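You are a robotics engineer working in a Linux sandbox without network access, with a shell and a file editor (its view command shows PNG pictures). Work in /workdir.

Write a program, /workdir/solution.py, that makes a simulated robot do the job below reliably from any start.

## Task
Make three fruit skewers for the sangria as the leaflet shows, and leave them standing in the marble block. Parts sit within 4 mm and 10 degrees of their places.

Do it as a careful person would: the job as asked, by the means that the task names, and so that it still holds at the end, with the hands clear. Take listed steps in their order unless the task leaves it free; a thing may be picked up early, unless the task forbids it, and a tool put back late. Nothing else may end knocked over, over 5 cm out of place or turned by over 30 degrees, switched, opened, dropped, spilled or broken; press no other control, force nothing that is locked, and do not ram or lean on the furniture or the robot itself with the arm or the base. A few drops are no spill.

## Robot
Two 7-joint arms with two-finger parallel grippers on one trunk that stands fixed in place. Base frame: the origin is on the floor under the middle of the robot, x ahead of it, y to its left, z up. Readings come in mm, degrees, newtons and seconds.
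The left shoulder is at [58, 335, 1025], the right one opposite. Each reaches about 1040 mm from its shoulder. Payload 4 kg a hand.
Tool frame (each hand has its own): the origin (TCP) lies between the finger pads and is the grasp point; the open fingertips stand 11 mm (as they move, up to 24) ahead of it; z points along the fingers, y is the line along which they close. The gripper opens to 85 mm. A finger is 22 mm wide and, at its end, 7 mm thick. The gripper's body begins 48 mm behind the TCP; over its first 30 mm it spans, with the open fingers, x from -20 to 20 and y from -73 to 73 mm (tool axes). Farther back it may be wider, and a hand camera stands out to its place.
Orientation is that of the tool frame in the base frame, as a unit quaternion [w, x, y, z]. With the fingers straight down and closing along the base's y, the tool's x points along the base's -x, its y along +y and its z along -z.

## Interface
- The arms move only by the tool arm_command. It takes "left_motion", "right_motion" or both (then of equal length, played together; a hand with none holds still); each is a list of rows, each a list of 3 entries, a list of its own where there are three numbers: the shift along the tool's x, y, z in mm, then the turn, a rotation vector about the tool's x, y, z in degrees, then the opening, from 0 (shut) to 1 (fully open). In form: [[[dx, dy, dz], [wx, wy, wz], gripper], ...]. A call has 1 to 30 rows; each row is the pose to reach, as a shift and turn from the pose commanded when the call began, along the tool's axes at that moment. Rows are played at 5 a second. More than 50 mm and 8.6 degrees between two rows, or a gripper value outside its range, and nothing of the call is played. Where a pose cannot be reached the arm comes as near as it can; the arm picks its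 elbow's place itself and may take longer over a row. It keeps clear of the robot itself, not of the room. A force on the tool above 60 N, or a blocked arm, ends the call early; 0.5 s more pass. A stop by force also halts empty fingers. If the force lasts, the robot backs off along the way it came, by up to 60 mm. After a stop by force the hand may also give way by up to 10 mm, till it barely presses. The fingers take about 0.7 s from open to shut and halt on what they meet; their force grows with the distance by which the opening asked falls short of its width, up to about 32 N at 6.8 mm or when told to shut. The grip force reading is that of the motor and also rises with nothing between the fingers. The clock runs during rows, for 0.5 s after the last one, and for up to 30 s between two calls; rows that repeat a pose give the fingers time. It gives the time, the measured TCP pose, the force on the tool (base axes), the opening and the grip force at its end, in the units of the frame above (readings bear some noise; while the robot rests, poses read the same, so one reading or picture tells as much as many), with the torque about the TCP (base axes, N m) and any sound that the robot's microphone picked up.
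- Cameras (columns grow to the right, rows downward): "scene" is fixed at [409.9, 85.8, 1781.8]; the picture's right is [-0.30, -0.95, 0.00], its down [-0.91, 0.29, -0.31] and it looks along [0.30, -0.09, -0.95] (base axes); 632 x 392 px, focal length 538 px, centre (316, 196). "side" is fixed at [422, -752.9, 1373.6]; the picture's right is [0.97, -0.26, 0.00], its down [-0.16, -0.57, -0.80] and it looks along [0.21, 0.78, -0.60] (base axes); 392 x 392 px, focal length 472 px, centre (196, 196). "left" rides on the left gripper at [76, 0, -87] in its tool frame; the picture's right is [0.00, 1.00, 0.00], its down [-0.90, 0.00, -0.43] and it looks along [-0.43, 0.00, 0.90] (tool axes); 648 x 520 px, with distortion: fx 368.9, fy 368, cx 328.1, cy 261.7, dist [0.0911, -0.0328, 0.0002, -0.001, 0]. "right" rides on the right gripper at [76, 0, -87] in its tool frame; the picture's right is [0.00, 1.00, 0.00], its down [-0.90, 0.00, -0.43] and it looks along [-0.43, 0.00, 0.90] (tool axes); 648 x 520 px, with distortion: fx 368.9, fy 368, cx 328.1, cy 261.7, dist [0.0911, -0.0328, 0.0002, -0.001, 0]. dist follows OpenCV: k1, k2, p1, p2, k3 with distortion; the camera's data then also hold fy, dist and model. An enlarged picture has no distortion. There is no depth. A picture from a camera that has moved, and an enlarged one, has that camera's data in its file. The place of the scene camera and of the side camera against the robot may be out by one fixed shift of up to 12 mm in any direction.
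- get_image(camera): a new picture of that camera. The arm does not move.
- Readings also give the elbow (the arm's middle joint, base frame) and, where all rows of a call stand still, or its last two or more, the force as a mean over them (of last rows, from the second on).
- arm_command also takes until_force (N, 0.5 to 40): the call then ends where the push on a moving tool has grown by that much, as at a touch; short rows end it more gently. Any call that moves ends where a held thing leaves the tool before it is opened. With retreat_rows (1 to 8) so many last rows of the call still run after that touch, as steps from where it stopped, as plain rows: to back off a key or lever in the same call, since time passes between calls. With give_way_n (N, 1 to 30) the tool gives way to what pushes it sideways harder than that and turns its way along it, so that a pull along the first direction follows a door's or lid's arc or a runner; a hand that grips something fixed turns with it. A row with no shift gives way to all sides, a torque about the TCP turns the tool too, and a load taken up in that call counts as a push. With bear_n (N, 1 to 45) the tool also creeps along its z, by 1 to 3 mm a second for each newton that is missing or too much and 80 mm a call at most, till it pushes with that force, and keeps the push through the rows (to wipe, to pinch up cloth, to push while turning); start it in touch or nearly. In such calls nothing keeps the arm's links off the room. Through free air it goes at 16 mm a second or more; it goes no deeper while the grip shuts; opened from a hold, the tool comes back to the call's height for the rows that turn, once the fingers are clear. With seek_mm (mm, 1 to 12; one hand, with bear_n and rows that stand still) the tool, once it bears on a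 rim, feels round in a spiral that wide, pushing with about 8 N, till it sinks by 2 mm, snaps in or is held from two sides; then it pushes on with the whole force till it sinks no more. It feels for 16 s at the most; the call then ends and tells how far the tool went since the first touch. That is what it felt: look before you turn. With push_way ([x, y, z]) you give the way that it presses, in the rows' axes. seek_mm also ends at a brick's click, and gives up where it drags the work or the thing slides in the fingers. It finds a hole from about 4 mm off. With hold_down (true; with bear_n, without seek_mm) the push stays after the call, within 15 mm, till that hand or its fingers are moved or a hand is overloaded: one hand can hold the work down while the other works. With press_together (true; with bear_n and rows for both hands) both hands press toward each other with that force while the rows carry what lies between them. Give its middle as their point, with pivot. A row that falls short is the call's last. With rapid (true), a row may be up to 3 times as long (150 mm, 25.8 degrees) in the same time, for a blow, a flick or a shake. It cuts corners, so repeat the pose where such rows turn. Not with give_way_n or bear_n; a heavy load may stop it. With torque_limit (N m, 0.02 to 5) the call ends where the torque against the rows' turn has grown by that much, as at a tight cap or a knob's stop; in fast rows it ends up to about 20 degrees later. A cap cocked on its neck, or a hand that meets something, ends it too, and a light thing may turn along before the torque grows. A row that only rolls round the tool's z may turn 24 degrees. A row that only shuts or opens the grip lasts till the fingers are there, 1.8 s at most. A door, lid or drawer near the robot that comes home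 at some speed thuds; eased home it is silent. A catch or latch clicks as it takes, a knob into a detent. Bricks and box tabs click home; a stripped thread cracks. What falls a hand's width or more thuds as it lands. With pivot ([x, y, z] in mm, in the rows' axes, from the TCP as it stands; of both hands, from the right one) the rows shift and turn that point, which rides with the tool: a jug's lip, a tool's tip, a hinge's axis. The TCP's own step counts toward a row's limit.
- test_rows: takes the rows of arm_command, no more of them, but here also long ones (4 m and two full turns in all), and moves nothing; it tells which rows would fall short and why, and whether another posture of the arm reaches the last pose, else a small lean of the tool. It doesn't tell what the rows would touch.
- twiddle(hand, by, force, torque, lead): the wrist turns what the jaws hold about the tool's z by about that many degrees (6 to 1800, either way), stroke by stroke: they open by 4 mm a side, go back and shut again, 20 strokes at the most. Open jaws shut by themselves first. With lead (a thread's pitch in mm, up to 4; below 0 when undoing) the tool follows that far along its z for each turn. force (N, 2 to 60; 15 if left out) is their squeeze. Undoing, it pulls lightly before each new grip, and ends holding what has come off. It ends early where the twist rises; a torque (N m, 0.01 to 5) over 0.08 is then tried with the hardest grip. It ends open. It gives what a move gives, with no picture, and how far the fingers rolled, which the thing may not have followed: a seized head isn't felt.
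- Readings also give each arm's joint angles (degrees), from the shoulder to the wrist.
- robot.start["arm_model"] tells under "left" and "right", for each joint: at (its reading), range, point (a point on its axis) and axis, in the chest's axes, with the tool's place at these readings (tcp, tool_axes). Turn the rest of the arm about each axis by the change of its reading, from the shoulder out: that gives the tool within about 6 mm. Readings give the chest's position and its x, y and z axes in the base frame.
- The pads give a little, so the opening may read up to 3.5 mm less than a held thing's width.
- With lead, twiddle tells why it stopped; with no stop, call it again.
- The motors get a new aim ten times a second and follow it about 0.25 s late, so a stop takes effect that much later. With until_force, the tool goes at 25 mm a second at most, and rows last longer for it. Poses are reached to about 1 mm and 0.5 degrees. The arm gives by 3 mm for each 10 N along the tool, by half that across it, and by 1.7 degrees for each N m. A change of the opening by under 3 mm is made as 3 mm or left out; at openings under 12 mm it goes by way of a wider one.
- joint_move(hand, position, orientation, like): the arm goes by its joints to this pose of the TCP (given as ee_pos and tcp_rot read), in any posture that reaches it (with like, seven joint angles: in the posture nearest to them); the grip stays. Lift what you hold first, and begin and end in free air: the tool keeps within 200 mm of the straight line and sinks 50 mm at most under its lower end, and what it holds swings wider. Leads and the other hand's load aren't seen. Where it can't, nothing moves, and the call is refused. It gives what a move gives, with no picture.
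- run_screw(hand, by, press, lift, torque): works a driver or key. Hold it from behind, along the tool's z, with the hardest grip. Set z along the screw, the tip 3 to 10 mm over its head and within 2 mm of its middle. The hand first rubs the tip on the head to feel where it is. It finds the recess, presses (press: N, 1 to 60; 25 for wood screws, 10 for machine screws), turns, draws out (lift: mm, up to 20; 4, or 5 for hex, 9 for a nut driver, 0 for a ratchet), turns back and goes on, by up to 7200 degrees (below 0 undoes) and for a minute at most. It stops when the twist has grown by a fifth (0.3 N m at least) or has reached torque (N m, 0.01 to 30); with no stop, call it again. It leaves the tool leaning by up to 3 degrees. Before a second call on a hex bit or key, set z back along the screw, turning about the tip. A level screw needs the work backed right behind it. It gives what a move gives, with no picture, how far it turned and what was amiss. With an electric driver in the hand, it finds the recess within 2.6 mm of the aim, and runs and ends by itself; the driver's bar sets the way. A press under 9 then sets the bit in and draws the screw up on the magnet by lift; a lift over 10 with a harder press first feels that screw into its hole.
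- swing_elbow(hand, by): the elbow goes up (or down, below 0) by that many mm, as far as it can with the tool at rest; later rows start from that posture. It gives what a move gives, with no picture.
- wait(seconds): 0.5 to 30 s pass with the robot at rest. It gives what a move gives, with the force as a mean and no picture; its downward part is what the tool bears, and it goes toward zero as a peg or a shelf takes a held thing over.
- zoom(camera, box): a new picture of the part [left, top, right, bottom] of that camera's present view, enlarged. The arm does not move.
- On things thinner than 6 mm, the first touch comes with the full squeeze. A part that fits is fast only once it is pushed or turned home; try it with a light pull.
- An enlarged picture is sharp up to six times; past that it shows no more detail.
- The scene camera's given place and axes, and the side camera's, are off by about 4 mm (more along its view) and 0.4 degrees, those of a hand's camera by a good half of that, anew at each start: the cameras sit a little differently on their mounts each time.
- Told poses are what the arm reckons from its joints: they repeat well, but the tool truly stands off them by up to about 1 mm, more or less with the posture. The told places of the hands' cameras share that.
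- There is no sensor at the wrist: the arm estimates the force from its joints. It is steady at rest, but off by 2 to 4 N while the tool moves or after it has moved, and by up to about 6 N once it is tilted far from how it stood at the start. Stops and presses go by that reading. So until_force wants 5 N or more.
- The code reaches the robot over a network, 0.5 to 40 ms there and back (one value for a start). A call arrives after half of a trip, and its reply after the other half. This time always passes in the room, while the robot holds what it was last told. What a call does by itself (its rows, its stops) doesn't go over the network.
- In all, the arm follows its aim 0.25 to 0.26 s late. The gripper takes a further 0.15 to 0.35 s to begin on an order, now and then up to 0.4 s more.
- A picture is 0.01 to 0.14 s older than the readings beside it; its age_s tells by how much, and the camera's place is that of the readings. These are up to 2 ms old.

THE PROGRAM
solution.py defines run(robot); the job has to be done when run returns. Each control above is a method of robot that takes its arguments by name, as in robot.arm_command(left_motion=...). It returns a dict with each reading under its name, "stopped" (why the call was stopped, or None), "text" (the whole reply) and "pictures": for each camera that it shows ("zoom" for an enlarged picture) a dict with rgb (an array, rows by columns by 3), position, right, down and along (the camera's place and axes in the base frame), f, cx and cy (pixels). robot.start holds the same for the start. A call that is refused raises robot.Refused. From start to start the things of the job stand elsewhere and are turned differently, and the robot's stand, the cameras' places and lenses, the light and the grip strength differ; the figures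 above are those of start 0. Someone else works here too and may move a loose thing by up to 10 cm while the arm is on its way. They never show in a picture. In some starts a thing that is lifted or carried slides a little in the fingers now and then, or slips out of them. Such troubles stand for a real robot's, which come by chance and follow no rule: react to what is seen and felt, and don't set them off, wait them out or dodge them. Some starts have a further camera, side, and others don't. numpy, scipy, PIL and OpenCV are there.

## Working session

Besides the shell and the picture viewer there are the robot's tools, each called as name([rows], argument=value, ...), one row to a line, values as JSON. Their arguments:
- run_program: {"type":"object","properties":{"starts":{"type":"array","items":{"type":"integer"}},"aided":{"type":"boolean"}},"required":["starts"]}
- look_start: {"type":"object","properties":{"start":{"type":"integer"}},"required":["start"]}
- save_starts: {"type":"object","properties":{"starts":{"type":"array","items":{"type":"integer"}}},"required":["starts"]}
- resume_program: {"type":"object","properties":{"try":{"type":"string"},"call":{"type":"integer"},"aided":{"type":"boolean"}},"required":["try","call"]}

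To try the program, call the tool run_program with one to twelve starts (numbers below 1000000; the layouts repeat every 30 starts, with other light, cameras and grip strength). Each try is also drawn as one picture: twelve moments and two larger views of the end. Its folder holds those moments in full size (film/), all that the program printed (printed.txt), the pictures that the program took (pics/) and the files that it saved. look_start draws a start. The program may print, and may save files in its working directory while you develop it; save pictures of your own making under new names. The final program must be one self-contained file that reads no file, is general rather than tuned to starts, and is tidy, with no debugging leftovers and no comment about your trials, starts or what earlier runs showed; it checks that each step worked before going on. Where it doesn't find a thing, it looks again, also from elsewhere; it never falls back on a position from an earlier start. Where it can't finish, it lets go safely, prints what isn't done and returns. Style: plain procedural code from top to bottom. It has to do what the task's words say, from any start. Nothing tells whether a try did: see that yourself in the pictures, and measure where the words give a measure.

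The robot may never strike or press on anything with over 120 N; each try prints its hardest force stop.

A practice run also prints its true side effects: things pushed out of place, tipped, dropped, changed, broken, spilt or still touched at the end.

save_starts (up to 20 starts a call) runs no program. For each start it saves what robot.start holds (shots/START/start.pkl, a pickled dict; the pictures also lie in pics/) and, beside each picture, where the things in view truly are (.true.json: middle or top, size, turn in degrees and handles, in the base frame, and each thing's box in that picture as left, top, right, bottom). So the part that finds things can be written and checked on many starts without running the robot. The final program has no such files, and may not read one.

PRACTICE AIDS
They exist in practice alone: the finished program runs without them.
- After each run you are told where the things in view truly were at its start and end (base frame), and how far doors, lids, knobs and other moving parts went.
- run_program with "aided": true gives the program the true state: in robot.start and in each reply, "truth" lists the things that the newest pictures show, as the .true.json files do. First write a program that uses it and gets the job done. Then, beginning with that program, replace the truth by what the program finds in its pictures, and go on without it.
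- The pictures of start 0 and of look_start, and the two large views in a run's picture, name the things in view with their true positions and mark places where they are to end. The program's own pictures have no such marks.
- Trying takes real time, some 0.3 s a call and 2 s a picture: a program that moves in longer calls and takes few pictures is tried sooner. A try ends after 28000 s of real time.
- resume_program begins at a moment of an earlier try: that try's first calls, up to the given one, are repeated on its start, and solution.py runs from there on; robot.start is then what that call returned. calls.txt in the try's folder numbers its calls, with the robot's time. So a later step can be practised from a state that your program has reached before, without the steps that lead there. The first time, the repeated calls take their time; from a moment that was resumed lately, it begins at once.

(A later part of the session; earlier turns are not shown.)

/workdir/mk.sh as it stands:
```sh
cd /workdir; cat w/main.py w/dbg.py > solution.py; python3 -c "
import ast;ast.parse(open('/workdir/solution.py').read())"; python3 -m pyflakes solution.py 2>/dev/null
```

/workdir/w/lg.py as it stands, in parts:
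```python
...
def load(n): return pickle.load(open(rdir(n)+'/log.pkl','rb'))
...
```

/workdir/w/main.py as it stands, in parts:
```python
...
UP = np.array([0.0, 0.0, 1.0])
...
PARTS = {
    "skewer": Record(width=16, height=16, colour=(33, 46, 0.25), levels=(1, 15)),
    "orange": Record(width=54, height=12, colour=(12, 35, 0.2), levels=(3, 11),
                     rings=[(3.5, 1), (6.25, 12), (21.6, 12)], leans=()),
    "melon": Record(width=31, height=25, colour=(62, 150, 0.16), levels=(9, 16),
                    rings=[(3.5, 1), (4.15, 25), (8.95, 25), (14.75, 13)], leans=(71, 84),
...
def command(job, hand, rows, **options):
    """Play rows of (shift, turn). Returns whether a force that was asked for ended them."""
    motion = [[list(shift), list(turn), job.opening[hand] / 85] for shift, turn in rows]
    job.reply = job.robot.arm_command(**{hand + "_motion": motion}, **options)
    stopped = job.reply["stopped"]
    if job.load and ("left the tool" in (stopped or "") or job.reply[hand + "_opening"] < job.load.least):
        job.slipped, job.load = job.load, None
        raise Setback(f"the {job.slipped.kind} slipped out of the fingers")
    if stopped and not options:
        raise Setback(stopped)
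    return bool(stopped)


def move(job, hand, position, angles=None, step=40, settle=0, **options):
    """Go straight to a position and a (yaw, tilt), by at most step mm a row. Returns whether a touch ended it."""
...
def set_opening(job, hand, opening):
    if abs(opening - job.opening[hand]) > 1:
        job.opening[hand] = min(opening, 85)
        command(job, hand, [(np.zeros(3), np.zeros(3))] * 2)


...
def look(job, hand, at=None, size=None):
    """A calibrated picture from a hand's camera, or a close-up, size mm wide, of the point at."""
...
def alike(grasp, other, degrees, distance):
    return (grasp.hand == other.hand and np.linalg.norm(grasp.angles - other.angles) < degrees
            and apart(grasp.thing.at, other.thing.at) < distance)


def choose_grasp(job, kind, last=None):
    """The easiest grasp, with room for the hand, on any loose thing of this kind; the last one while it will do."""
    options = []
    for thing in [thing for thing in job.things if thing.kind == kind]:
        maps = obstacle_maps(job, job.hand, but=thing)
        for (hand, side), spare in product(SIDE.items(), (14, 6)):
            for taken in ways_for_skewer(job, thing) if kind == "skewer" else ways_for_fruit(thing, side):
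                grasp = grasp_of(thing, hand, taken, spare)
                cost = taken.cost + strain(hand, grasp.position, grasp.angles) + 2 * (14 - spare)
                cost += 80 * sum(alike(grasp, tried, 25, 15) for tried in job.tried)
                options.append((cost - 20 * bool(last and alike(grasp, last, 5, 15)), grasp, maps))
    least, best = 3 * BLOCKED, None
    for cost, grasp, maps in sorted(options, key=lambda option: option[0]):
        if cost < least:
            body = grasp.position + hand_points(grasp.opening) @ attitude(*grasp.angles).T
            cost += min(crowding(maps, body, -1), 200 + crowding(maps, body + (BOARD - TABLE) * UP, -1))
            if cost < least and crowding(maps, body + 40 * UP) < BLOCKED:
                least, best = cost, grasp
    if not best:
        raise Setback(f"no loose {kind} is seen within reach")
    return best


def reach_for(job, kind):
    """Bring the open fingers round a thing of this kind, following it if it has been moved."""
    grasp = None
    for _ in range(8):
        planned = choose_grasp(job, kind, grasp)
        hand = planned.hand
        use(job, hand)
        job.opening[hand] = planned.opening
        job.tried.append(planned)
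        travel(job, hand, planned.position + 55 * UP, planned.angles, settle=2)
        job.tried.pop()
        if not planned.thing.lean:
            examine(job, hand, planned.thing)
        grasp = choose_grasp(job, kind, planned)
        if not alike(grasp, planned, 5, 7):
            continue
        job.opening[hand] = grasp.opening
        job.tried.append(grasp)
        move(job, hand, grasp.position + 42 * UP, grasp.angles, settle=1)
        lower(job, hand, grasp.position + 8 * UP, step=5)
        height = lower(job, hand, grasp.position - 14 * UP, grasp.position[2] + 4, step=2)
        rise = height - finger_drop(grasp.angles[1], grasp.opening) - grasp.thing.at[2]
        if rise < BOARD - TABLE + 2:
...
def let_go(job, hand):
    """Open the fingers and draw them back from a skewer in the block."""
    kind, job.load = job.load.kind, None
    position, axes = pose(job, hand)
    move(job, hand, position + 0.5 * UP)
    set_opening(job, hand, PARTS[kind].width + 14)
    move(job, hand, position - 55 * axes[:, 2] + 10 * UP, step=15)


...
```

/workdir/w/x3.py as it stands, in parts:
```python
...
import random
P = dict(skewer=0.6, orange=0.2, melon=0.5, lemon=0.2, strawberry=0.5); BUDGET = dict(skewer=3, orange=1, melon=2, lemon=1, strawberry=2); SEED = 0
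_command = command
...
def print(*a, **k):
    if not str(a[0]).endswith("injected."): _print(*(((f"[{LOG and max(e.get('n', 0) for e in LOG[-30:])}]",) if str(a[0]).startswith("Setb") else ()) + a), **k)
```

```bash
cd /workdir; sed -n 168,222p runs/023_start25/calls.txt | sed 's/arm_command/a/' | paste - - - - - -; cat w/p.py; python3 - <<'E'
import json,glob,numpy as np
for f in sorted(glob.glob('/workdir/runs/023_start25/pics/*.json')):
    n=int(f.split('/')[-1][:3])
    if 195<n<300:
        j=json.load(open(f)); print(f.split('/')[-1],np.round(j.get('position',[0]*3)))
E
```

```text
168 268.1 s a	169 268.1 s get_image	170 269.9 s a	171 269.9 s get_image	172 271.8 s a	173 271.8 s get_image
174 274.2 s a	175 275.5 s a	176 276.8 s a	177 276.8 s get_image	178 278.6 s a	179 278.6 s get_image
180 280.6 s a	181 280.6 s get_image	182 289.8 s a	183 292.0 s a	184 292.1 s get_image	185 293.1 s zoom
186 294.3 s a	187 296.2 s a	188 298.6 s a	189 299.5 s a	190 299.5 s get_image	191 300.5 s zoom
192 302.5 s a	193 303.6 s a	194 304.6 s a	195 306.9 s a	196 308.8 s a	197 310.3 s a
198 310.3 s zoom	199 310.5 s zoom	200 312.2 s a	201 312.2 s zoom	202 313.4 s a	203 316.1 s a
204 320.0 s a	205 322.2 s a	206 322.9 s a	207 324.4 s a	208 326.0 s a	209 327.5 s a
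210 327.6 s get_image	211 330.5 s a	212 333.0 s a	213 333.0 s get_image	214 334.1 s zoom	215 335.4 s a
216 337.4 s a	217 339.6 s a	218 340.5 s a	219 340.5 s get_image	220 341.6 s zoom	221 343.4 s a
222 344.5 s a					
"""p.py cols RUN.START:call ... : montage"""
from v import *
cols=int(sys.argv[1]); ims=[]; cache={}
for a in sys.argv[2:]:
    run,ns=a.split(':')
    if run not in cache: cache={run:load(run)}
    for n in ns.split(','):
        e=min([e for e in cache[run] if e['t']=='call' and e['name'] in('get_image','zoom')],key=lambda e:abs(e['n']-int(n))); n=e['n']
        p=list(e['r']['pictures'].values())[0]; im=np.clip(rgb(p)[:,:,::-1]*1.25,0,255).astype('uint8').copy()
        cv2.putText(im,f"{run}:{n}",(4,24),0,0.8,(0,255,255),2); ims.append(im)
W=min(648,1500//cols); mont(ims,'/workdir/w/o.png',cols,W,W*520//648)
200_left.json [ 637.  275. 1110.]
202_left.json [ 566.  170. 1112.]
204_left.json [ 646.   -0. 1070.]
208_right.json [ 635. -274. 1111.]
210_right.json [ 566. -170. 1112.]
213_right.json [ 646.    2. 1070.]
216_right.json [ 693. -311.  942.]
217_zoom.json [ 693. -311.  943.]
223_right.json [ 694. -312.  888.]
224_zoom.json [ 694. -312.  888.]
231_zoom.json [ 710.  -92. 1076.]
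232_zoom.json [ 710.  -92. 1076.]
235_zoom.json [ 770.  -83. 1070.]
244_right.json [ 644. -101.  970.]
248_left.json [594. 325. 945.]
249_zoom.json [594. 325. 945.]
254_left.json [594. 325. 890.]
255_zoom.json [594. 325. 890.]
262_zoom.json [ 686.   60. 1074.]
263_zoom.json [ 686.   60. 1074.]
265_zoom.json [ 744.   67. 1072.]
275_left.json [620.  49. 980.]
279_left.json [678. 321. 945.]
280_zoom.json [677. 321. 945.]
286_left.json [678. 320. 890.]
287_zoom.json [678. 320. 890.]
294_zoom.json [ 699.  -17. 1074.]
295_zoom.json [ 699.  -17. 1074.]
297_zoom.json [ 756.   -9. 1072.]
```

```bash
cd /workdir; sed -n 150,168p runs/023_start25/calls.txt | sed 's/arm_command/a/' | paste - - - - - -; python3 - <<'E'
import json,glob,numpy as np,cv2
ims=[]
for f in sorted(glob.glob('/workdir/runs/023_start25/pics/*.json')):
    n=int(f.split('/')[-1][:3])
    if 176<n<217:
        j=json.load(open(f)); print(f.split('/')[-1],np.round(j.get('position',[0]*3)))
        im=cv2.resize(cv2.imread(f[:-4]+'png'),(360,290)); cv2.putText(im,str(n),(4,24),0,0.8,(0,255,255),2); ims.append(im)
ims=ims[:12]+[np.zeros_like(ims[0])]*max(0,12-len(ims))
cv2.imwrite('/workdir/w/o.png',np.vstack([np.hstack(ims[i:i+4]) for i in (0,4,8)]))
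E
```

```text
150 239.3 s a	151 240.0 s a	152 241.3 s a	153 242.9 s a	154 245.2 s a	155 245.2 s get_image
156 247.8 s a	157 251.0 s joint_move	158 253.4 s a	159 253.4 s get_image	160 254.5 s zoom	161 255.6 s a
162 257.6 s a	163 260.2 s a	164 260.6 s a	165 263.1 s a	166 265.0 s a	167 266.7 s a
168 268.1 s a					
184_right.json [633. -24. 970.]
189_right.json [ 695. -314.  943.]
190_zoom.json [ 695. -313.  943.]
200_left.json [ 637.  275. 1110.]
202_left.json [ 566.  170. 1112.]
204_left.json [ 646.   -0. 1070.]
208_right.json [ 635. -274. 1111.]
210_right.json [ 566. -170. 1112.]
213_right.json [ 646.    2. 1070.]
216_right.json [ 693. -311.  942.]
```

View /workdir/w/o.png

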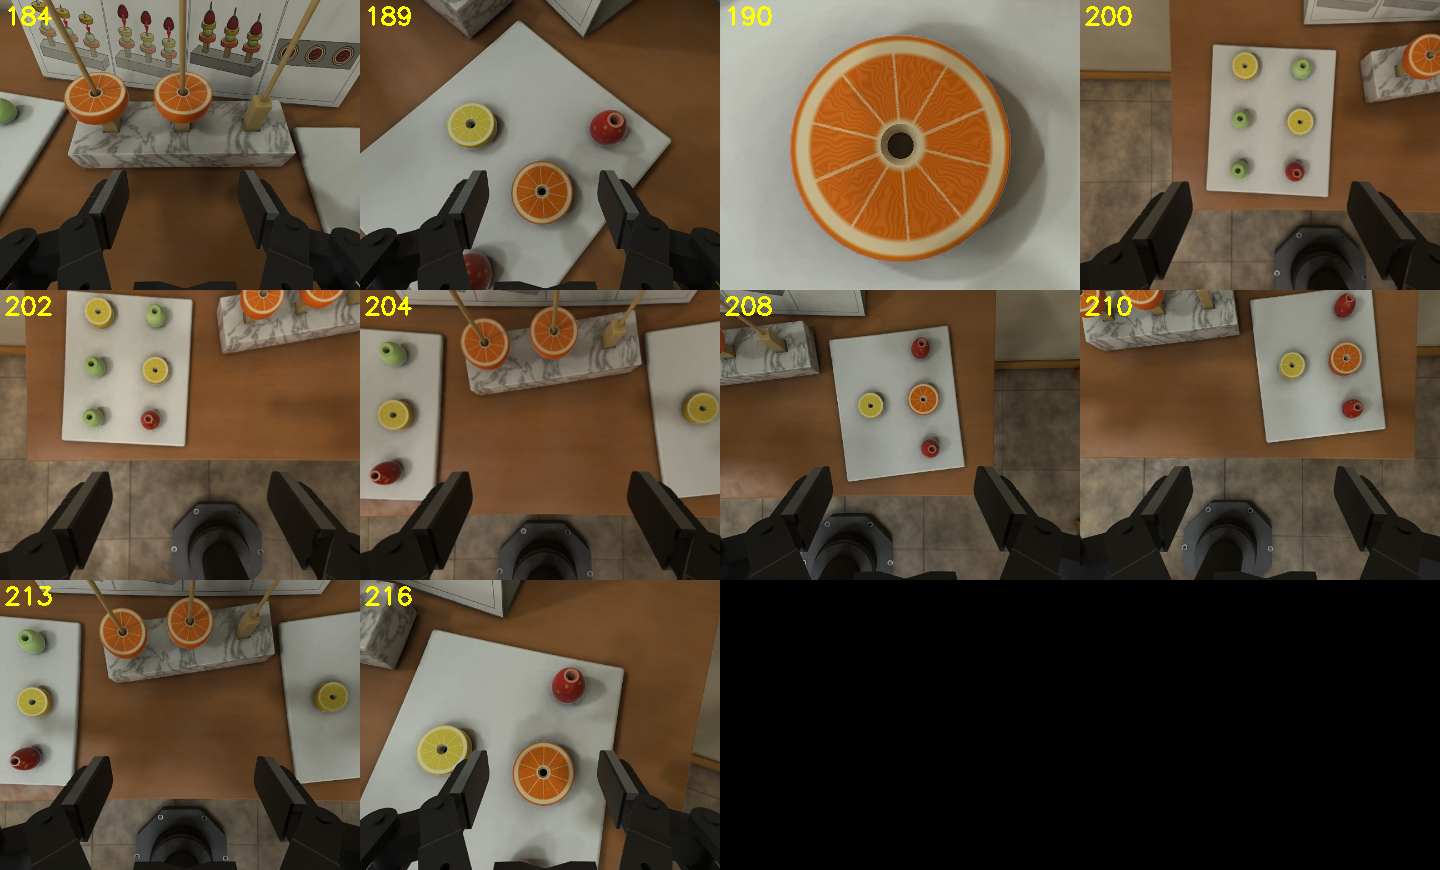

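```bash
cd /workdir; cat > solution.py <<'E'
def run(robot):
    s = robot.start
    print({k: s.get(k) for k in ("time", "right_ee_pos", "right_opening", "right_ft_force", "right_finger_force", "stopped")})
E
```

```text
(no output)
```

resume_program(try="runs/023_start25", call=163)

```text
start 25: the program ran to its end; ended at 260 s after 0 calls; force stops 0; side effects: fruit board right is still touched; picture: runs/025_start25/film.png
truly, at the start (base frame, mm): marble block middle [763.0, -7.0, 759.0], turned -82.0 degrees; bamboo skewer middle [570.0, 47.0, 748.0], turned 94.0 degrees; orange wheel middle [770.0, -206.0, 755.0], turned 48.0 degrees; melon ball middle [598.0, 320.0, 761.0], turned 152.0 degrees; lemon wheel middle [769.0, 309.0, 755.0], turned -19.0 degrees; cored strawberry middle [613.0, -323.0, 764.0], turned -102.0 degrees; bamboo skewer middle [639.0, -12.0, 748.0], turned -96.0 degrees; orange wheel middle [596.0, -228.0, 755.0], turned -2.0 degrees; melon ball middle [681.0, 316.0, 761.0], turned -42.0 degrees; lemon wheel middle [677.0, 218.0, 755.0], turned -85.0 degrees; cored strawberry middle [594.0, 227.0, 764.0], turned 132.0 degrees; bamboo skewer middle [683.0, -17.0, 748.0], turned 89.0 degrees; orange wheel middle [697.0, -311.0, 755.0], turned -18.0 degrees; melon ball middle [764.0, 216.0, 761.0], turned 104.0 degrees; lemon wheel middle [686.0, -221.0, 755.0], turned 86.0 degrees; cored strawberry middle [782.0, -306.0, 764.0], turned -107.0 degrees
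truly, at the end (base frame, mm): marble block middle [763.0, -7.0, 759.0], turned -82.0 degrees; bamboo skewer middle [774.0, -84.0, 840.0], turned 8.0 degrees; orange wheel middle [751.0, 69.0, 824.0], turned 6.0 degrees; melon ball middle [598.0, 320.0, 761.0], turned 152.0 degrees; lemon wheel middle [769.0, 309.0, 755.0], turned -19.0 degrees; cored strawberry middle [613.0, -323.0, 764.0], turned -102.0 degrees; bamboo skewer middle [763.0, -7.0, 840.0], turned 9.0 degrees; orange wheel middle [763.0, -8.0, 824.0], turned -45.0 degrees; melon ball middle [681.0, 316.0, 761.0], turned -42.0 degrees; lemon wheel middle [677.0, 218.0, 755.0], turned -85.0 degrees; cored strawberry middle [594.0, 227.0, 764.0], turned 132.0 degrees; bamboo skewer middle [751.0, 69.0, 840.0], turned 8.0 degrees; orange wheel middle [697.0, -311.0, 755.0], turned -18.0 degrees; melon ball middle [764.0, 216.0, 761.0], turned 104.0 degrees; lemon wheel middle [686.0, -221.0, 755.0], turned 86.0 degrees; cored strawberry middle [782.0, -306.0, 764.0], turned -107.0 degrees
{'time': 260.2, 'right_ee_pos': [693.4, -315.5, 769.5], 'right_opening': 66.4, 'right_ft_force': [-0.8, -0.9, 5.3], 'right_finger_force': 3.6, 'stopped': "stopped in row 11 (right hand): the force on the tool changed by as much as was asked; the commanded pose now lies on the row's line, as far along as the tool got"}
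```

resume_program(try="runs/023_start25", call=164)

```text
start 25: the program ran to its end; ended at 261 s after 0 calls; force stops 0; side effects: none; picture: runs/026_start25/film.png
truly, at the start (base frame, mm): marble block middle [763.0, -7.0, 759.0], turned -82.0 degrees; bamboo skewer middle [570.0, 47.0, 748.0], turned 94.0 degrees; orange wheel middle [770.0, -206.0, 755.0], turned 48.0 degrees; melon ball middle [598.0, 320.0, 761.0], turned 152.0 degrees; lemon wheel middle [769.0, 309.0, 755.0], turned -19.0 degrees; cored strawberry middle [613.0, -323.0, 764.0], turned -102.0 degrees; bamboo skewer middle [639.0, -12.0, 748.0], turned -96.0 degrees; orange wheel middle [596.0, -228.0, 755.0], turned -2.0 degrees; melon ball middle [681.0, 316.0, 761.0], turned -42.0 degrees; lemon wheel middle [677.0, 218.0, 755.0], turned -85.0 degrees; cored strawberry middle [594.0, 227.0, 764.0], turned 132.0 degrees; bamboo skewer middle [683.0, -17.0, 748.0], turned 89.0 degrees; orange wheel middle [697.0, -311.0, 755.0], turned -18.0 degrees; melon ball middle [764.0, 216.0, 761.0], turned 104.0 degrees; lemon wheel middle [686.0, -221.0, 755.0], turned 86.0 degrees; cored strawberry middle [782.0, -306.0, 764.0], turned -107.0 degrees
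truly, at the end (base frame, mm): marble block middle [763.0, -7.0, 759.0], turned -82.0 degrees; bamboo skewer middle [774.0, -84.0, 840.0], turned 8.0 degrees; orange wheel middle [751.0, 69.0, 824.0], turned 6.0 degrees; melon ball middle [598.0, 320.0, 761.0], turned 152.0 degrees; lemon wheel middle [769.0, 309.0, 755.0], turned -19.0 degrees; cored strawberry middle [613.0, -323.0, 764.0], turned -102.0 degrees; bamboo skewer middle [763.0, -7.0, 840.0], turned 9.0 degrees; orange wheel middle [763.0, -8.0, 824.0], turned -45.0 degrees; melon ball middle [681.0, 316.0, 761.0], turned -42.0 degrees; lemon wheel middle [677.0, 218.0, 755.0], turned -85.0 degrees; cored strawberry middle [594.0, 227.0, 764.0], turned 132.0 degrees; bamboo skewer middle [751.0, 69.0, 840.0], turned 8.0 degrees; orange wheel middle [697.0, -311.0, 755.0], turned -18.0 degrees; melon ball middle [764.0, 216.0, 761.0], turned 104.0 degrees; lemon wheel middle [686.0, -221.0, 755.0], turned 86.0 degrees; cored strawberry middle [782.0, -306.0, 764.0], turned -107.0 degrees
{'time': 260.6, 'right_ee_pos': [693.5, -315.6, 770.9], 'right_opening': 58.9, 'right_ft_force': [2.2, 0.1, 0.5], 'right_finger_force': 0.1, 'stopped': 'stopped in row 1 (right hand): the held thing left the tool; the commanded pose is now the measured one'}
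```

```bash
cd /workdir; python3 - <<'E'
p='w/main.py'; s=open(p).read()
def rep(a,b):
    global s
    assert s.count(a)==1,(a,s.count(a)); s=s.replace(a,b)
rep('''def choose_grasp(job, kind, last=None):
    """The easiest grasp, with room for the hand, on any loose thing of this kind; the last one while it will do."""''',
'''def choose_grasp(job, kind, last=None, bonus=20):
    """The easiest grasp, with room for the hand, on any loose thing of this kind; the last one gets a bonus."""''')
rep("options.append((cost - 20 * bool(last and alike(grasp, last, 5, 15)), grasp, maps))","options.append((cost - bonus * bool(last and alike(grasp, last, 5, 15)), grasp, maps))")
rep('''    """Bring the open fingers round a thing of this kind, following it if it has been moved."""
    grasp = None
    for _ in range(8):''','''    """Bring the open fingers round a thing of this kind, following it if it has been moved.

    Each view shows things a little differently, so a plan is given up less readily with every look.
    """
    grasp = None
    for looks in range(8):''')
rep("grasp = choose_grasp(job, kind, planned)\n","grasp = choose_grasp(job, kind, planned, 20 + 50 * looks)\n")
rep('''    move(job, hand, position + 0.5 * UP)
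    set_opening(job, hand, PARTS[kind].width + 14)''','''    with suppress(Setback):
        move(job, hand, position + 0.5 * UP)
    set_opening(job, hand, PARTS[kind].width + 14)''')
open(p,'w').write(s)
E
python3 -m py_compile w/main.py; awk 'length>120' w/main.py; sh mk.sh; sed -i 's/SEED = 0/SEED = 7/' w/x3.py; cat w/x3.py >> solution.py
```

```text
(no output)
```

run_program(starts=[23,53,20,22,24,26], aided=true)

```text
start 23: the program ran to its end; ended at 1310 s after 772 calls; force stops 0; side effects: none; picture: runs/027_start23/film.png
truly, at the start (base frame, mm): marble block middle [742.0, -10.0, 759.0], turned -91.0 degrees; bamboo skewer middle [573.0, 16.0, 748.0], turned 85.0 degrees; orange wheel middle [775.0, -263.0, 755.0], turned 41.0 degrees; melon ball middle [591.0, 294.0, 761.0], turned 157.0 degrees; lemon wheel middle [762.0, 299.0, 755.0], turned -14.0 degrees; cored strawberry middle [604.0, -359.0, 764.0], turned -110.0 degrees; bamboo skewer middle [640.0, -21.0, 748.0], turned -86.0 degrees; orange wheel middle [599.0, -263.0, 755.0], turned -10.0 degrees; melon ball middle [674.0, 298.0, 761.0], turned -37.0 degrees; lemon wheel middle [679.0, 200.0, 755.0], turned -79.0 degrees; cored strawberry middle [596.0, 201.0, 764.0], turned 137.0 degrees; bamboo skewer middle [679.0, -1.0, 748.0], turned 90.0 degrees; orange wheel middle [689.0, -358.0, 755.0], turned -25.0 degrees; melon ball middle [765.0, 206.0, 761.0], turned 110.0 degrees; lemon wheel middle [690.0, -267.0, 755.0], turned 79.0 degrees; cored strawberry middle [774.0, -364.0, 764.0], turned -114.0 degrees
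truly, at the end (base frame, mm): marble block middle [742.0, -10.0, 759.0], turned -91.0 degrees; bamboo skewer middle [743.0, 67.0, 840.0], turned -1.0 degrees; orange wheel middle [744.0, 68.0, 824.0], turned -11.0 degrees; melon ball middle [740.0, -88.0, 842.0], turned -167.0 degrees; lemon wheel middle [743.0, 66.0, 861.0], turned 37.0 degrees; cored strawberry middle [742.0, -9.0, 882.0], turned -169.0 degrees; bamboo skewer middle [742.0, -10.0, 840.0], turned 179.0 degrees; orange wheel middle [742.0, -11.0, 824.0], turned -59.0 degrees; melon ball middle [742.0, 67.0, 842.0], turned 13.0 degrees; lemon wheel middle [743.0, -11.0, 861.0], turned -30.0 degrees; cored strawberry middle [743.0, 67.0, 882.0], turned -174.0 degrees; bamboo skewer middle [741.0, -89.0, 840.0], turned -1.0 degrees; orange wheel middle [742.0, -88.0, 824.0], turned -100.0 degrees; melon ball middle [741.0, -11.0, 842.0], turned -140.0 degrees; lemon wheel middle [741.0, -88.0, 861.0], turned 28.0 degrees; cored strawberry middle [741.0, -89.0, 882.0], turned -165.0 degrees
[28] inject skewer stand_skewer/travel [633. -36. 816.] [79. -7.] op 0.0
[63] inject skewer stand_skewer/lower [725.  67. 848.] [-1. 68.] op 15.9
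[159] inject skewer pick/put_down/lower [630.  -0. 781.] [-0. 40.] op 54.3
[276] inject orange thread_fruit/travel [ 622. -213.  813.] [22. 40.] op 0.0
[372] inject melon thread_fruit/sight_pin/travel [676. -11. 959.] [-1. 40.] op 0.0
[406] inject melon thread_fruit/travel [641. 212. 816.] [-50.  40.] op 12.4
[517] inject lemon thread_fruit/travel [689. 304. 815.] [-50.  40.] op 28.9
[677] inject strawberry thread_fruit/lower [734. -10. 952.] [-1. 40.] op 0.0
[713] inject strawberry thread_fruit/travel [ 684. -371.  816.] [50. 40.] op 4.1
Skewer 1 is done.
Skewer 2 is done.
Skewer 3 is done.
calls 772 real 957

start 53: the program ran to its end; ended at 890 s after 527 calls; force stops 0; side effects: none; picture: runs/027_start53/film.png
truly, at the start (base frame, mm): marble block middle [742.0, -10.0, 759.0], turned -91.0 degrees; bamboo skewer middle [573.0, 16.0, 748.0], turned 85.0 degrees; orange wheel middle [775.0, -263.0, 755.0], turned 41.0 degrees; melon ball middle [591.0, 294.0, 761.0], turned 157.0 degrees; lemon wheel middle [762.0, 299.0, 755.0], turned -14.0 degrees; cored strawberry middle [604.0, -359.0, 764.0], turned -110.0 degrees; bamboo skewer middle [640.0, -21.0, 748.0], turned -86.0 degrees; orange wheel middle [599.0, -263.0, 755.0], turned -10.0 degrees; melon ball middle [674.0, 298.0, 761.0], turned -37.0 degrees; lemon wheel middle [679.0, 200.0, 755.0], turned -79.0 degrees; cored strawberry middle [596.0, 201.0, 764.0], turned 137.0 degrees; bamboo skewer middle [679.0, -1.0, 748.0], turned 90.0 degrees; orange wheel middle [689.0, -358.0, 755.0], turned -25.0 degrees; melon ball middle [765.0, 206.0, 761.0], turned 110.0 degrees; lemon wheel middle [690.0, -267.0, 755.0], turned 79.0 degrees; cored strawberry middle [774.0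, -364.0, 764.0], turned -114.0 degrees
truly, at the end (base frame, mm): marble block middle [742.0, -10.0, 759.0], turned -91.0 degrees; bamboo skewer middle [743.0, -10.0, 840.0], turned -2.0 degrees; orange wheel middle [744.0, -10.0, 824.0], turned -10.0 degrees; melon ball middle [743.0, -10.0, 842.0], turned -154.0 degrees; lemon wheel middle [742.0, 68.0, 861.0], turned 36.0 degrees; cored strawberry middle [743.0, -10.0, 882.0], turned -166.0 degrees; bamboo skewer middle [743.0, 68.0, 840.0], turned 0.0 degrees; orange wheel middle [743.0, 68.0, 824.0], turned -59.0 degrees; melon ball middle [743.0, 68.0, 842.0], turned 13.0 degrees; lemon wheel middle [743.0, -10.0, 861.0], turned -30.0 degrees; cored strawberry middle [743.0, 69.0, 882.0], turned -174.0 degrees; bamboo skewer middle [741.0, -88.0, 840.0], turned -1.0 degrees; orange wheel middle [741.0, -88.0, 824.0], turned -76.0 degrees; melon ball middle [741.0, -89.0, 842.0], turned 175.0 degrees; lemon wheel middle [742.0, -89.0, 861.0], turned 27.0 degrees; cored strawberry middle [742.0, -88.0, 882.0], turned -165.0 degrees
[81] inject skewer pick/close_on [661.  52. 804.] [-0. 40.] op 28.3
[292] inject melon thread_fruit/aim_at_pin [732. -88. 958.] [-1. 40.] op 0.0
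[335] inject lemon thread_fruit/lower [735.  68. 950.] [-0. 40.] op 23.7
[465] inject strawberry thread_fruit/lower [734. -10. 952.] [-0. 40.] op 9.6
Skewer 1 is done.
Skewer 2 is done.
Skewer 3 is done.
calls 527 real 602

start 20: the program ran to its end; ended at 1272 s after 783 calls; force stops 0; side effects: none; picture: runs/027_start20/film.png
truly, at the start (base frame, mm): marble block middle [778.0, -19.0, 759.0], turned -92.0 degrees; bamboo skewer middle [598.0, 37.0, 748.0], turned 91.0 degrees; orange wheel middle [775.0, -216.0, 755.0], turned 39.0 degrees; melon ball middle [604.0, 354.0, 761.0], turned 156.0 degrees; lemon wheel middle [776.0, 354.0, 755.0], turned -15.0 degrees; cored strawberry middle [602.0, -309.0, 764.0], turned -111.0 degrees; bamboo skewer middle [639.0, -21.0, 748.0], turned -95.0 degrees; orange wheel middle [599.0, -213.0, 755.0], turned -11.0 degrees; melon ball middle [687.0, 356.0, 761.0], turned -39.0 degrees; lemon wheel middle [690.0, 258.0, 755.0], turned -81.0 degrees; cored strawberry middle [606.0, 261.0, 764.0], turned 135.0 degrees; bamboo skewer middle [692.0, -33.0, 748.0], turned 82.0 degrees; orange wheel middle [687.0, -309.0, 755.0], turned -26.0 degrees; melon ball middle [776.0, 261.0, 761.0], turned 108.0 degrees; lemon wheel middle [690.0, -219.0, 755.0], turned 77.0 degrees; cored strawberry middle [772.0, -317.0, 764.0], turned -116.0 degrees
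truly, at the end (base frame, mm): marble block middle [778.0, -19.0, 759.0], turned -92.0 degrees; bamboo skewer middle [776.0, -97.0, 840.0], turned -2.0 degrees; orange wheel middle [778.0, -18.0, 824.0], turned -13.0 degrees; melon ball middle [777.0, -19.0, 842.0], turned -156.0 degrees; lemon wheel middle [781.0, 59.0, 861.0], turned 32.0 degrees; cored strawberry middle [778.0, -20.0, 882.0], turned -163.0 degrees; bamboo skewer middle [778.0, -19.0, 840.0], turned 179.0 degrees; orange wheel middle [779.0, 59.0, 824.0], turned 21.0 degrees; melon ball middle [779.0, 59.0, 842.0], turned 10.0 degrees; lemon wheel middle [779.0, -19.0, 861.0], turned 36.0 degrees; cored strawberry middle [780.0, 59.0, 882.0], turned -37.0 degrees; bamboo skewer middle [780.0, 59.0, 840.0], turned -3.0 degrees; orange wheel middle [776.0, -97.0, 824.0], turned -78.0 degrees; melon ball middle [775.0, -96.0, 842.0], turned 157.0 degrees; lemon wheel middle [775.0, -96.0, 861.0], turned 25.0 degrees; cored strawberry middle [775.0, -97.0, 882.0], turned -119.0 degrees
[53] inject skewer stand_skewer/travel [632. -14. 833.] [44. 20.] op 0.4
[126] inject skewer pick/close_on [598.  68. 795.] [-90. -22.] op 8.8
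[156] inject skewer stand_skewer/travel [617.  41. 839.] [-32.  43.] op 0.0
[190] Setback with the skewer for socket 3: the skewer slipped out of the fingers.
[191] Setback with the skewer for socket 3: stopped in row 3 (left hand): the held thing left the tool; the commanded pose is now the measured one.
[245] inject orange thread_fruit/travel [ 623. -102.  815.] [28. 40.] op 0.0
[488] Setback with the lemon for socket 2: the lemon slipped out of the fingers.
[583] inject strawberry thread_fruit/sight_pin/travel [697.  62. 960.] [-2. 40.] op 20.4
[634] inject strawberry pick/close_on [622.   1. 808.] [-50.  40.] op 8.8
[724] Setback with the strawberry for socket 3: the strawberry slipped out of the fingers.
Skewer 1 is done.
Skewer 2 is done.
Skewer 3 is done.
calls 783 real 950

start 22: the program ran to its end; ended at 934 s after 581 calls; force stops 0; side effects: none; picture: runs/027_start22/film.png
truly, at the start (base frame, mm): marble block middle [776.0, -13.0, 759.0], turned -97.0 degrees; bamboo skewer middle [576.0, -50.0, 748.0], turned 83.0 degrees; orange wheel middle [770.0, -242.0, 755.0], turned 41.0 degrees; melon ball middle [600.0, 317.0, 761.0], turned 148.0 degrees; lemon wheel middle [771.0, 296.0, 755.0], turned -22.0 degrees; cored strawberry middle [599.0, -338.0, 764.0], turned -109.0 degrees; bamboo skewer middle [636.0, 35.0, 748.0], turned -88.0 degrees; orange wheel middle [594.0, -242.0, 755.0], turned -10.0 degrees; melon ball middle [683.0, 308.0, 761.0], turned -46.0 degrees; lemon wheel middle [673.0, 210.0, 755.0], turned -88.0 degrees; cored strawberry middle [591.0, 224.0, 764.0], turned 128.0 degrees; bamboo skewer middle [682.0, -78.0, 748.0], turned 87.0 degrees; orange wheel middle [684.0, -337.0, 755.0], turned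 -25.0 degrees; melon ball middle [759.0, 203.0, 761.0], turned 101.0 degrees; lemon wheel middle [685.0, -246.0, 755.0], turned 79.0 degrees; cored strawberry middle [769.0, -343.0, 764.0], turned -114.0 degrees
truly, at the end (base frame, mm): marble block middle [776.0, -13.0, 759.0], turned -97.0 degrees; bamboo skewer middle [766.0, -90.0, 840.0], turned -7.0 degrees; orange wheel middle [786.0, 66.0, 824.0], turned -17.0 degrees; melon ball middle [785.0, 64.0, 842.0], turned -169.0 degrees; lemon wheel middle [786.0, 64.0, 861.0], turned 19.0 degrees; cored strawberry middle [776.0, -13.0, 882.0], turned -167.0 degrees; bamboo skewer middle [776.0, -13.0, 840.0], turned -7.0 degrees; orange wheel middle [775.0, -13.0, 824.0], turned -66.0 degrees; melon ball middle [776.0, -13.0, 842.0], turned 3.0 degrees; lemon wheel middle [776.0, -14.0, 861.0], turned -40.0 degrees; cored strawberry middle [785.0, 65.0, 882.0], turned 171.0 degrees; bamboo skewer middle [785.0, 65.0, 840.0], turned -8.0 degrees; orange wheel middle [767.0, -89.0, 824.0], turned -82.0 degrees; melon ball middle [766.0, -89.0, 842.0], turned -106.0 degrees; lemon wheel middle [767.0, -89.0, 861.0], turned 21.0 degrees; cored strawberry middle [766.0, -90.0, 882.0], turned -171.0 degrees
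[33] inject skewer stand_skewer/lower [768.  67. 847.] [-7. 68.] op 4.4
[276] inject melon thread_fruit/lower [768. -12. 949.] [-7. 40.] op 14.0
[311] inject melon thread_fruit/travel [710. 209. 817.] [-50.  40.] op 0.0
[405] inject lemon thread_fruit/travel [657. 166. 816.] [-40.  40.] op 20.4
Skewer 1 is done.
Skewer 2 is done.
Skewer 3 is done.
calls 581 real 674

start 24: the program ran to its end; ended at 1016 s after 610 calls; force stops 0; side effects: none; picture: runs/027_start24/film.png
truly, at the start (base frame, mm): marble block middle [773.0, -1.0, 759.0], turned -92.0 degrees; bamboo skewer middle [592.0, 59.0, 748.0], turned 88.0 degrees; orange wheel middle [762.0, -217.0, 755.0], turned 51.0 degrees; melon ball middle [600.0, 349.0, 761.0], turned 156.0 degrees; lemon wheel middle [772.0, 352.0, 755.0], turned -14.0 degrees; cored strawberry middle [610.0, -341.0, 764.0], turned -100.0 degrees; bamboo skewer middle [640.0, 16.0, 748.0], turned -93.0 degrees; orange wheel middle [589.0, -247.0, 755.0], turned 0.0 degrees; melon ball middle [684.0, 352.0, 761.0], turned -38.0 degrees; lemon wheel middle [687.0, 254.0, 755.0], turned -80.0 degrees; cored strawberry middle [604.0, 256.0, 764.0], turned 136.0 degrees; bamboo skewer middle [685.0, -24.0, 748.0], turned 96.0 degrees; orange wheel middle [694.0, -325.0, 755.0], turned -15.0 degrees; melon ball middle [773.0, 259.0, 761.0], turned 109.0 degrees; lemon wheel middle [679.0, -236.0, 755.0], turned 88.0 degrees; cored strawberry middle [778.0, -317.0, 764.0], turned -105.0 degrees
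truly, at the end (base frame, mm): marble block middle [773.0, -1.0, 759.0], turned -92.0 degrees; bamboo skewer middle [776.0, 77.0, 840.0], turned -2.0 degrees; orange wheel middle [777.0, 76.0, 824.0], turned -1.0 degrees; melon ball middle [776.0, 77.0, 842.0], turned -157.0 degrees; lemon wheel middle [777.0, 77.0, 861.0], turned 33.0 degrees; cored strawberry middle [610.0, -341.0, 764.0], turned -100.0 degrees; bamboo skewer middle [773.0, -1.0, 840.0], turned -2.0 degrees; orange wheel middle [774.0, 0.0, 824.0], turned -53.0 degrees; melon ball middle [659.0, 225.0, 761.0], turned -3.0 degrees; lemon wheel middle [774.0, 0.0, 861.0], turned 27.0 degrees; cored strawberry middle [777.0, 77.0, 882.0], turned -176.0 degrees; bamboo skewer middle [820.0, 80.0, 748.0], turned 178.0 degrees; orange wheel middle [694.0, -325.0, 755.0], turned -15.0 degrees; melon ball middle [773.0, 0.0, 842.0], turned 157.0 degrees; lemon wheel middle [679.0, -236.0, 755.0], turned 88.0 degrees; cored strawberry middle [774.0, -2.0, 882.0], turned -174.0 degrees
[28] inject skewer stand_skewer/travel [674.   1. 814.] [-75.  -6.] op 0.0
[59] inject skewer stand_skewer/travel [594.  75. 814.] [-81. -12.] op 0.0
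[89] inject skewer pick/close_on [593.  70. 795.] [-84. -22.] op 0.0
[163] Setback with the skewer for socket 3: no loose skewer is seen within reach.
[181] Setback with the skewer for socket 3: no loose skewer is seen within reach.
[195] Setback with the skewer for socket 3: no loose skewer is seen within reach.
[209] Setback with the skewer for socket 3: no loose skewer is seen within reach.
[223] Setback with the skewer for socket 3: no loose skewer is seen within reach.
[237] Setback with the skewer for socket 3: no loose skewer is seen within reach.
[251] Setback with the skewer for socket 3: no loose skewer is seen within reach.
[265] Setback with the skewer for socket 3: no loose skewer is seen within reach.
[279] Setback with the skewer for socket 3: no loose skewer is seen within reach.
[293] Setback with the skewer for socket 3: no loose skewer is seen within reach.
[307] Setback with the skewer for socket 3: no loose skewer is seen within reach.
[321] Setback with the skewer for socket 3: no loose skewer is seen within reach.
[407] inject melon thread_fruit/travel [651. 218. 817.] [-26.  40.] op 14.3
[597] inject strawberry thread_fruit/aim_at_pin [764.   3. 960.] [-2. 40.] op 0.0
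Skewer 1 is done.
Skewer 2 is done.
Skewer 3 is not done: it lacks skewer, orange, melon, lemon, strawberry.
calls 610 real 744

start 26: the program ran to its end; ended at 1181 s after 701 calls; force stops 0; side effects: none; picture: runs/027_start26/film.png
truly, at the start (base frame, mm): marble block middle [780.0, 27.0, 759.0], turned -96.0 degrees; bamboo skewer middle [566.0, -3.0, 748.0], turned 86.0 degrees; orange wheel middle [762.0, -233.0, 755.0], turned 43.0 degrees; melon ball middle [594.0, 351.0, 761.0], turned 155.0 degrees; lemon wheel middle [765.0, 350.0, 755.0], turned -15.0 degrees; cored strawberry middle [595.0, -337.0, 764.0], turned -107.0 degrees; bamboo skewer middle [621.0, -21.0, 748.0], turned -85.0 degrees; orange wheel middle [586.0, -242.0, 755.0], turned -7.0 degrees; melon ball middle [677.0, 352.0, 761.0], turned -39.0 degrees; lemon wheel middle [679.0, 253.0, 755.0], turned -81.0 degrees; cored strawberry middle [596.0, 257.0, 764.0], turned 135.0 degrees; bamboo skewer middle [695.0, -15.0, 748.0], turned 98.0 degrees; orange wheel middle [680.0, -332.0, 755.0], turned -22.0 degrees; melon ball middle [765.0, 257.0, 761.0], turned 108.0 degrees; lemon wheel middle [677.0, -241.0, 755.0], turned 81.0 degrees; cored strawberry middle [765.0, -334.0, 764.0], turned -112.0 degrees
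truly, at the end (base frame, mm): marble block middle [780.0, 27.0, 759.0], turned -96.0 degrees; bamboo skewer middle [780.0, 26.0, 840.0], turned -6.0 degrees; orange wheel middle [788.0, 106.0, 824.0], turned -14.0 degrees; melon ball middle [771.0, -50.0, 842.0], turned 34.0 degrees; lemon wheel middle [780.0, 26.0, 861.0], turned 29.0 degrees; cored strawberry middle [771.0, -51.0, 882.0], turned -164.0 degrees; bamboo skewer middle [771.0, -51.0, 840.0], turned 84.0 degrees; orange wheel middle [780.0, 26.0, 824.0], turned -63.0 degrees; melon ball middle [787.0, 105.0, 842.0], turned 5.0 degrees; lemon wheel middle [788.0, 105.0, 861.0], turned -36.0 degrees; cored strawberry middle [789.0, 104.0, 882.0], turned -178.0 degrees; bamboo skewer middle [788.0, 104.0, 840.0], turned -6.0 degrees; orange wheel middle [771.0, -50.0, 824.0], turned -79.0 degrees; melon ball middle [779.0, 26.0, 842.0], turned 153.0 degrees; lemon wheel middle [772.0, -50.0, 861.0], turned 24.0 degrees; cored strawberry middle [780.0, 26.0, 882.0], turned -168.0 degrees
[56] inject skewer stand_skewer [744.  31. 855.] [-6. 68.] op 16.0
[93] inject skewer stand_skewer/travel [630. -10. 814.] [ 79. -12.] op 0.0
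[128] inject skewer stand_skewer/lower [763.  29. 845.] [-6. 68.] op 8.0
[338] inject melon thread_fruit/sight_pin/travel [694.  35. 961.] [-6. 40.] op 40.7
[507] inject lemon thread_fruit/travel [ 659. -246.  815.] [50. 40.] op 4.0
[609] inject strawberry thread_fruit/lower [780. 105. 954.] [-6. 40.] op 15.5
Skewer 1 is done.
Skewer 2 is done.
Skewer 3 is done.
calls 701 real 854
```

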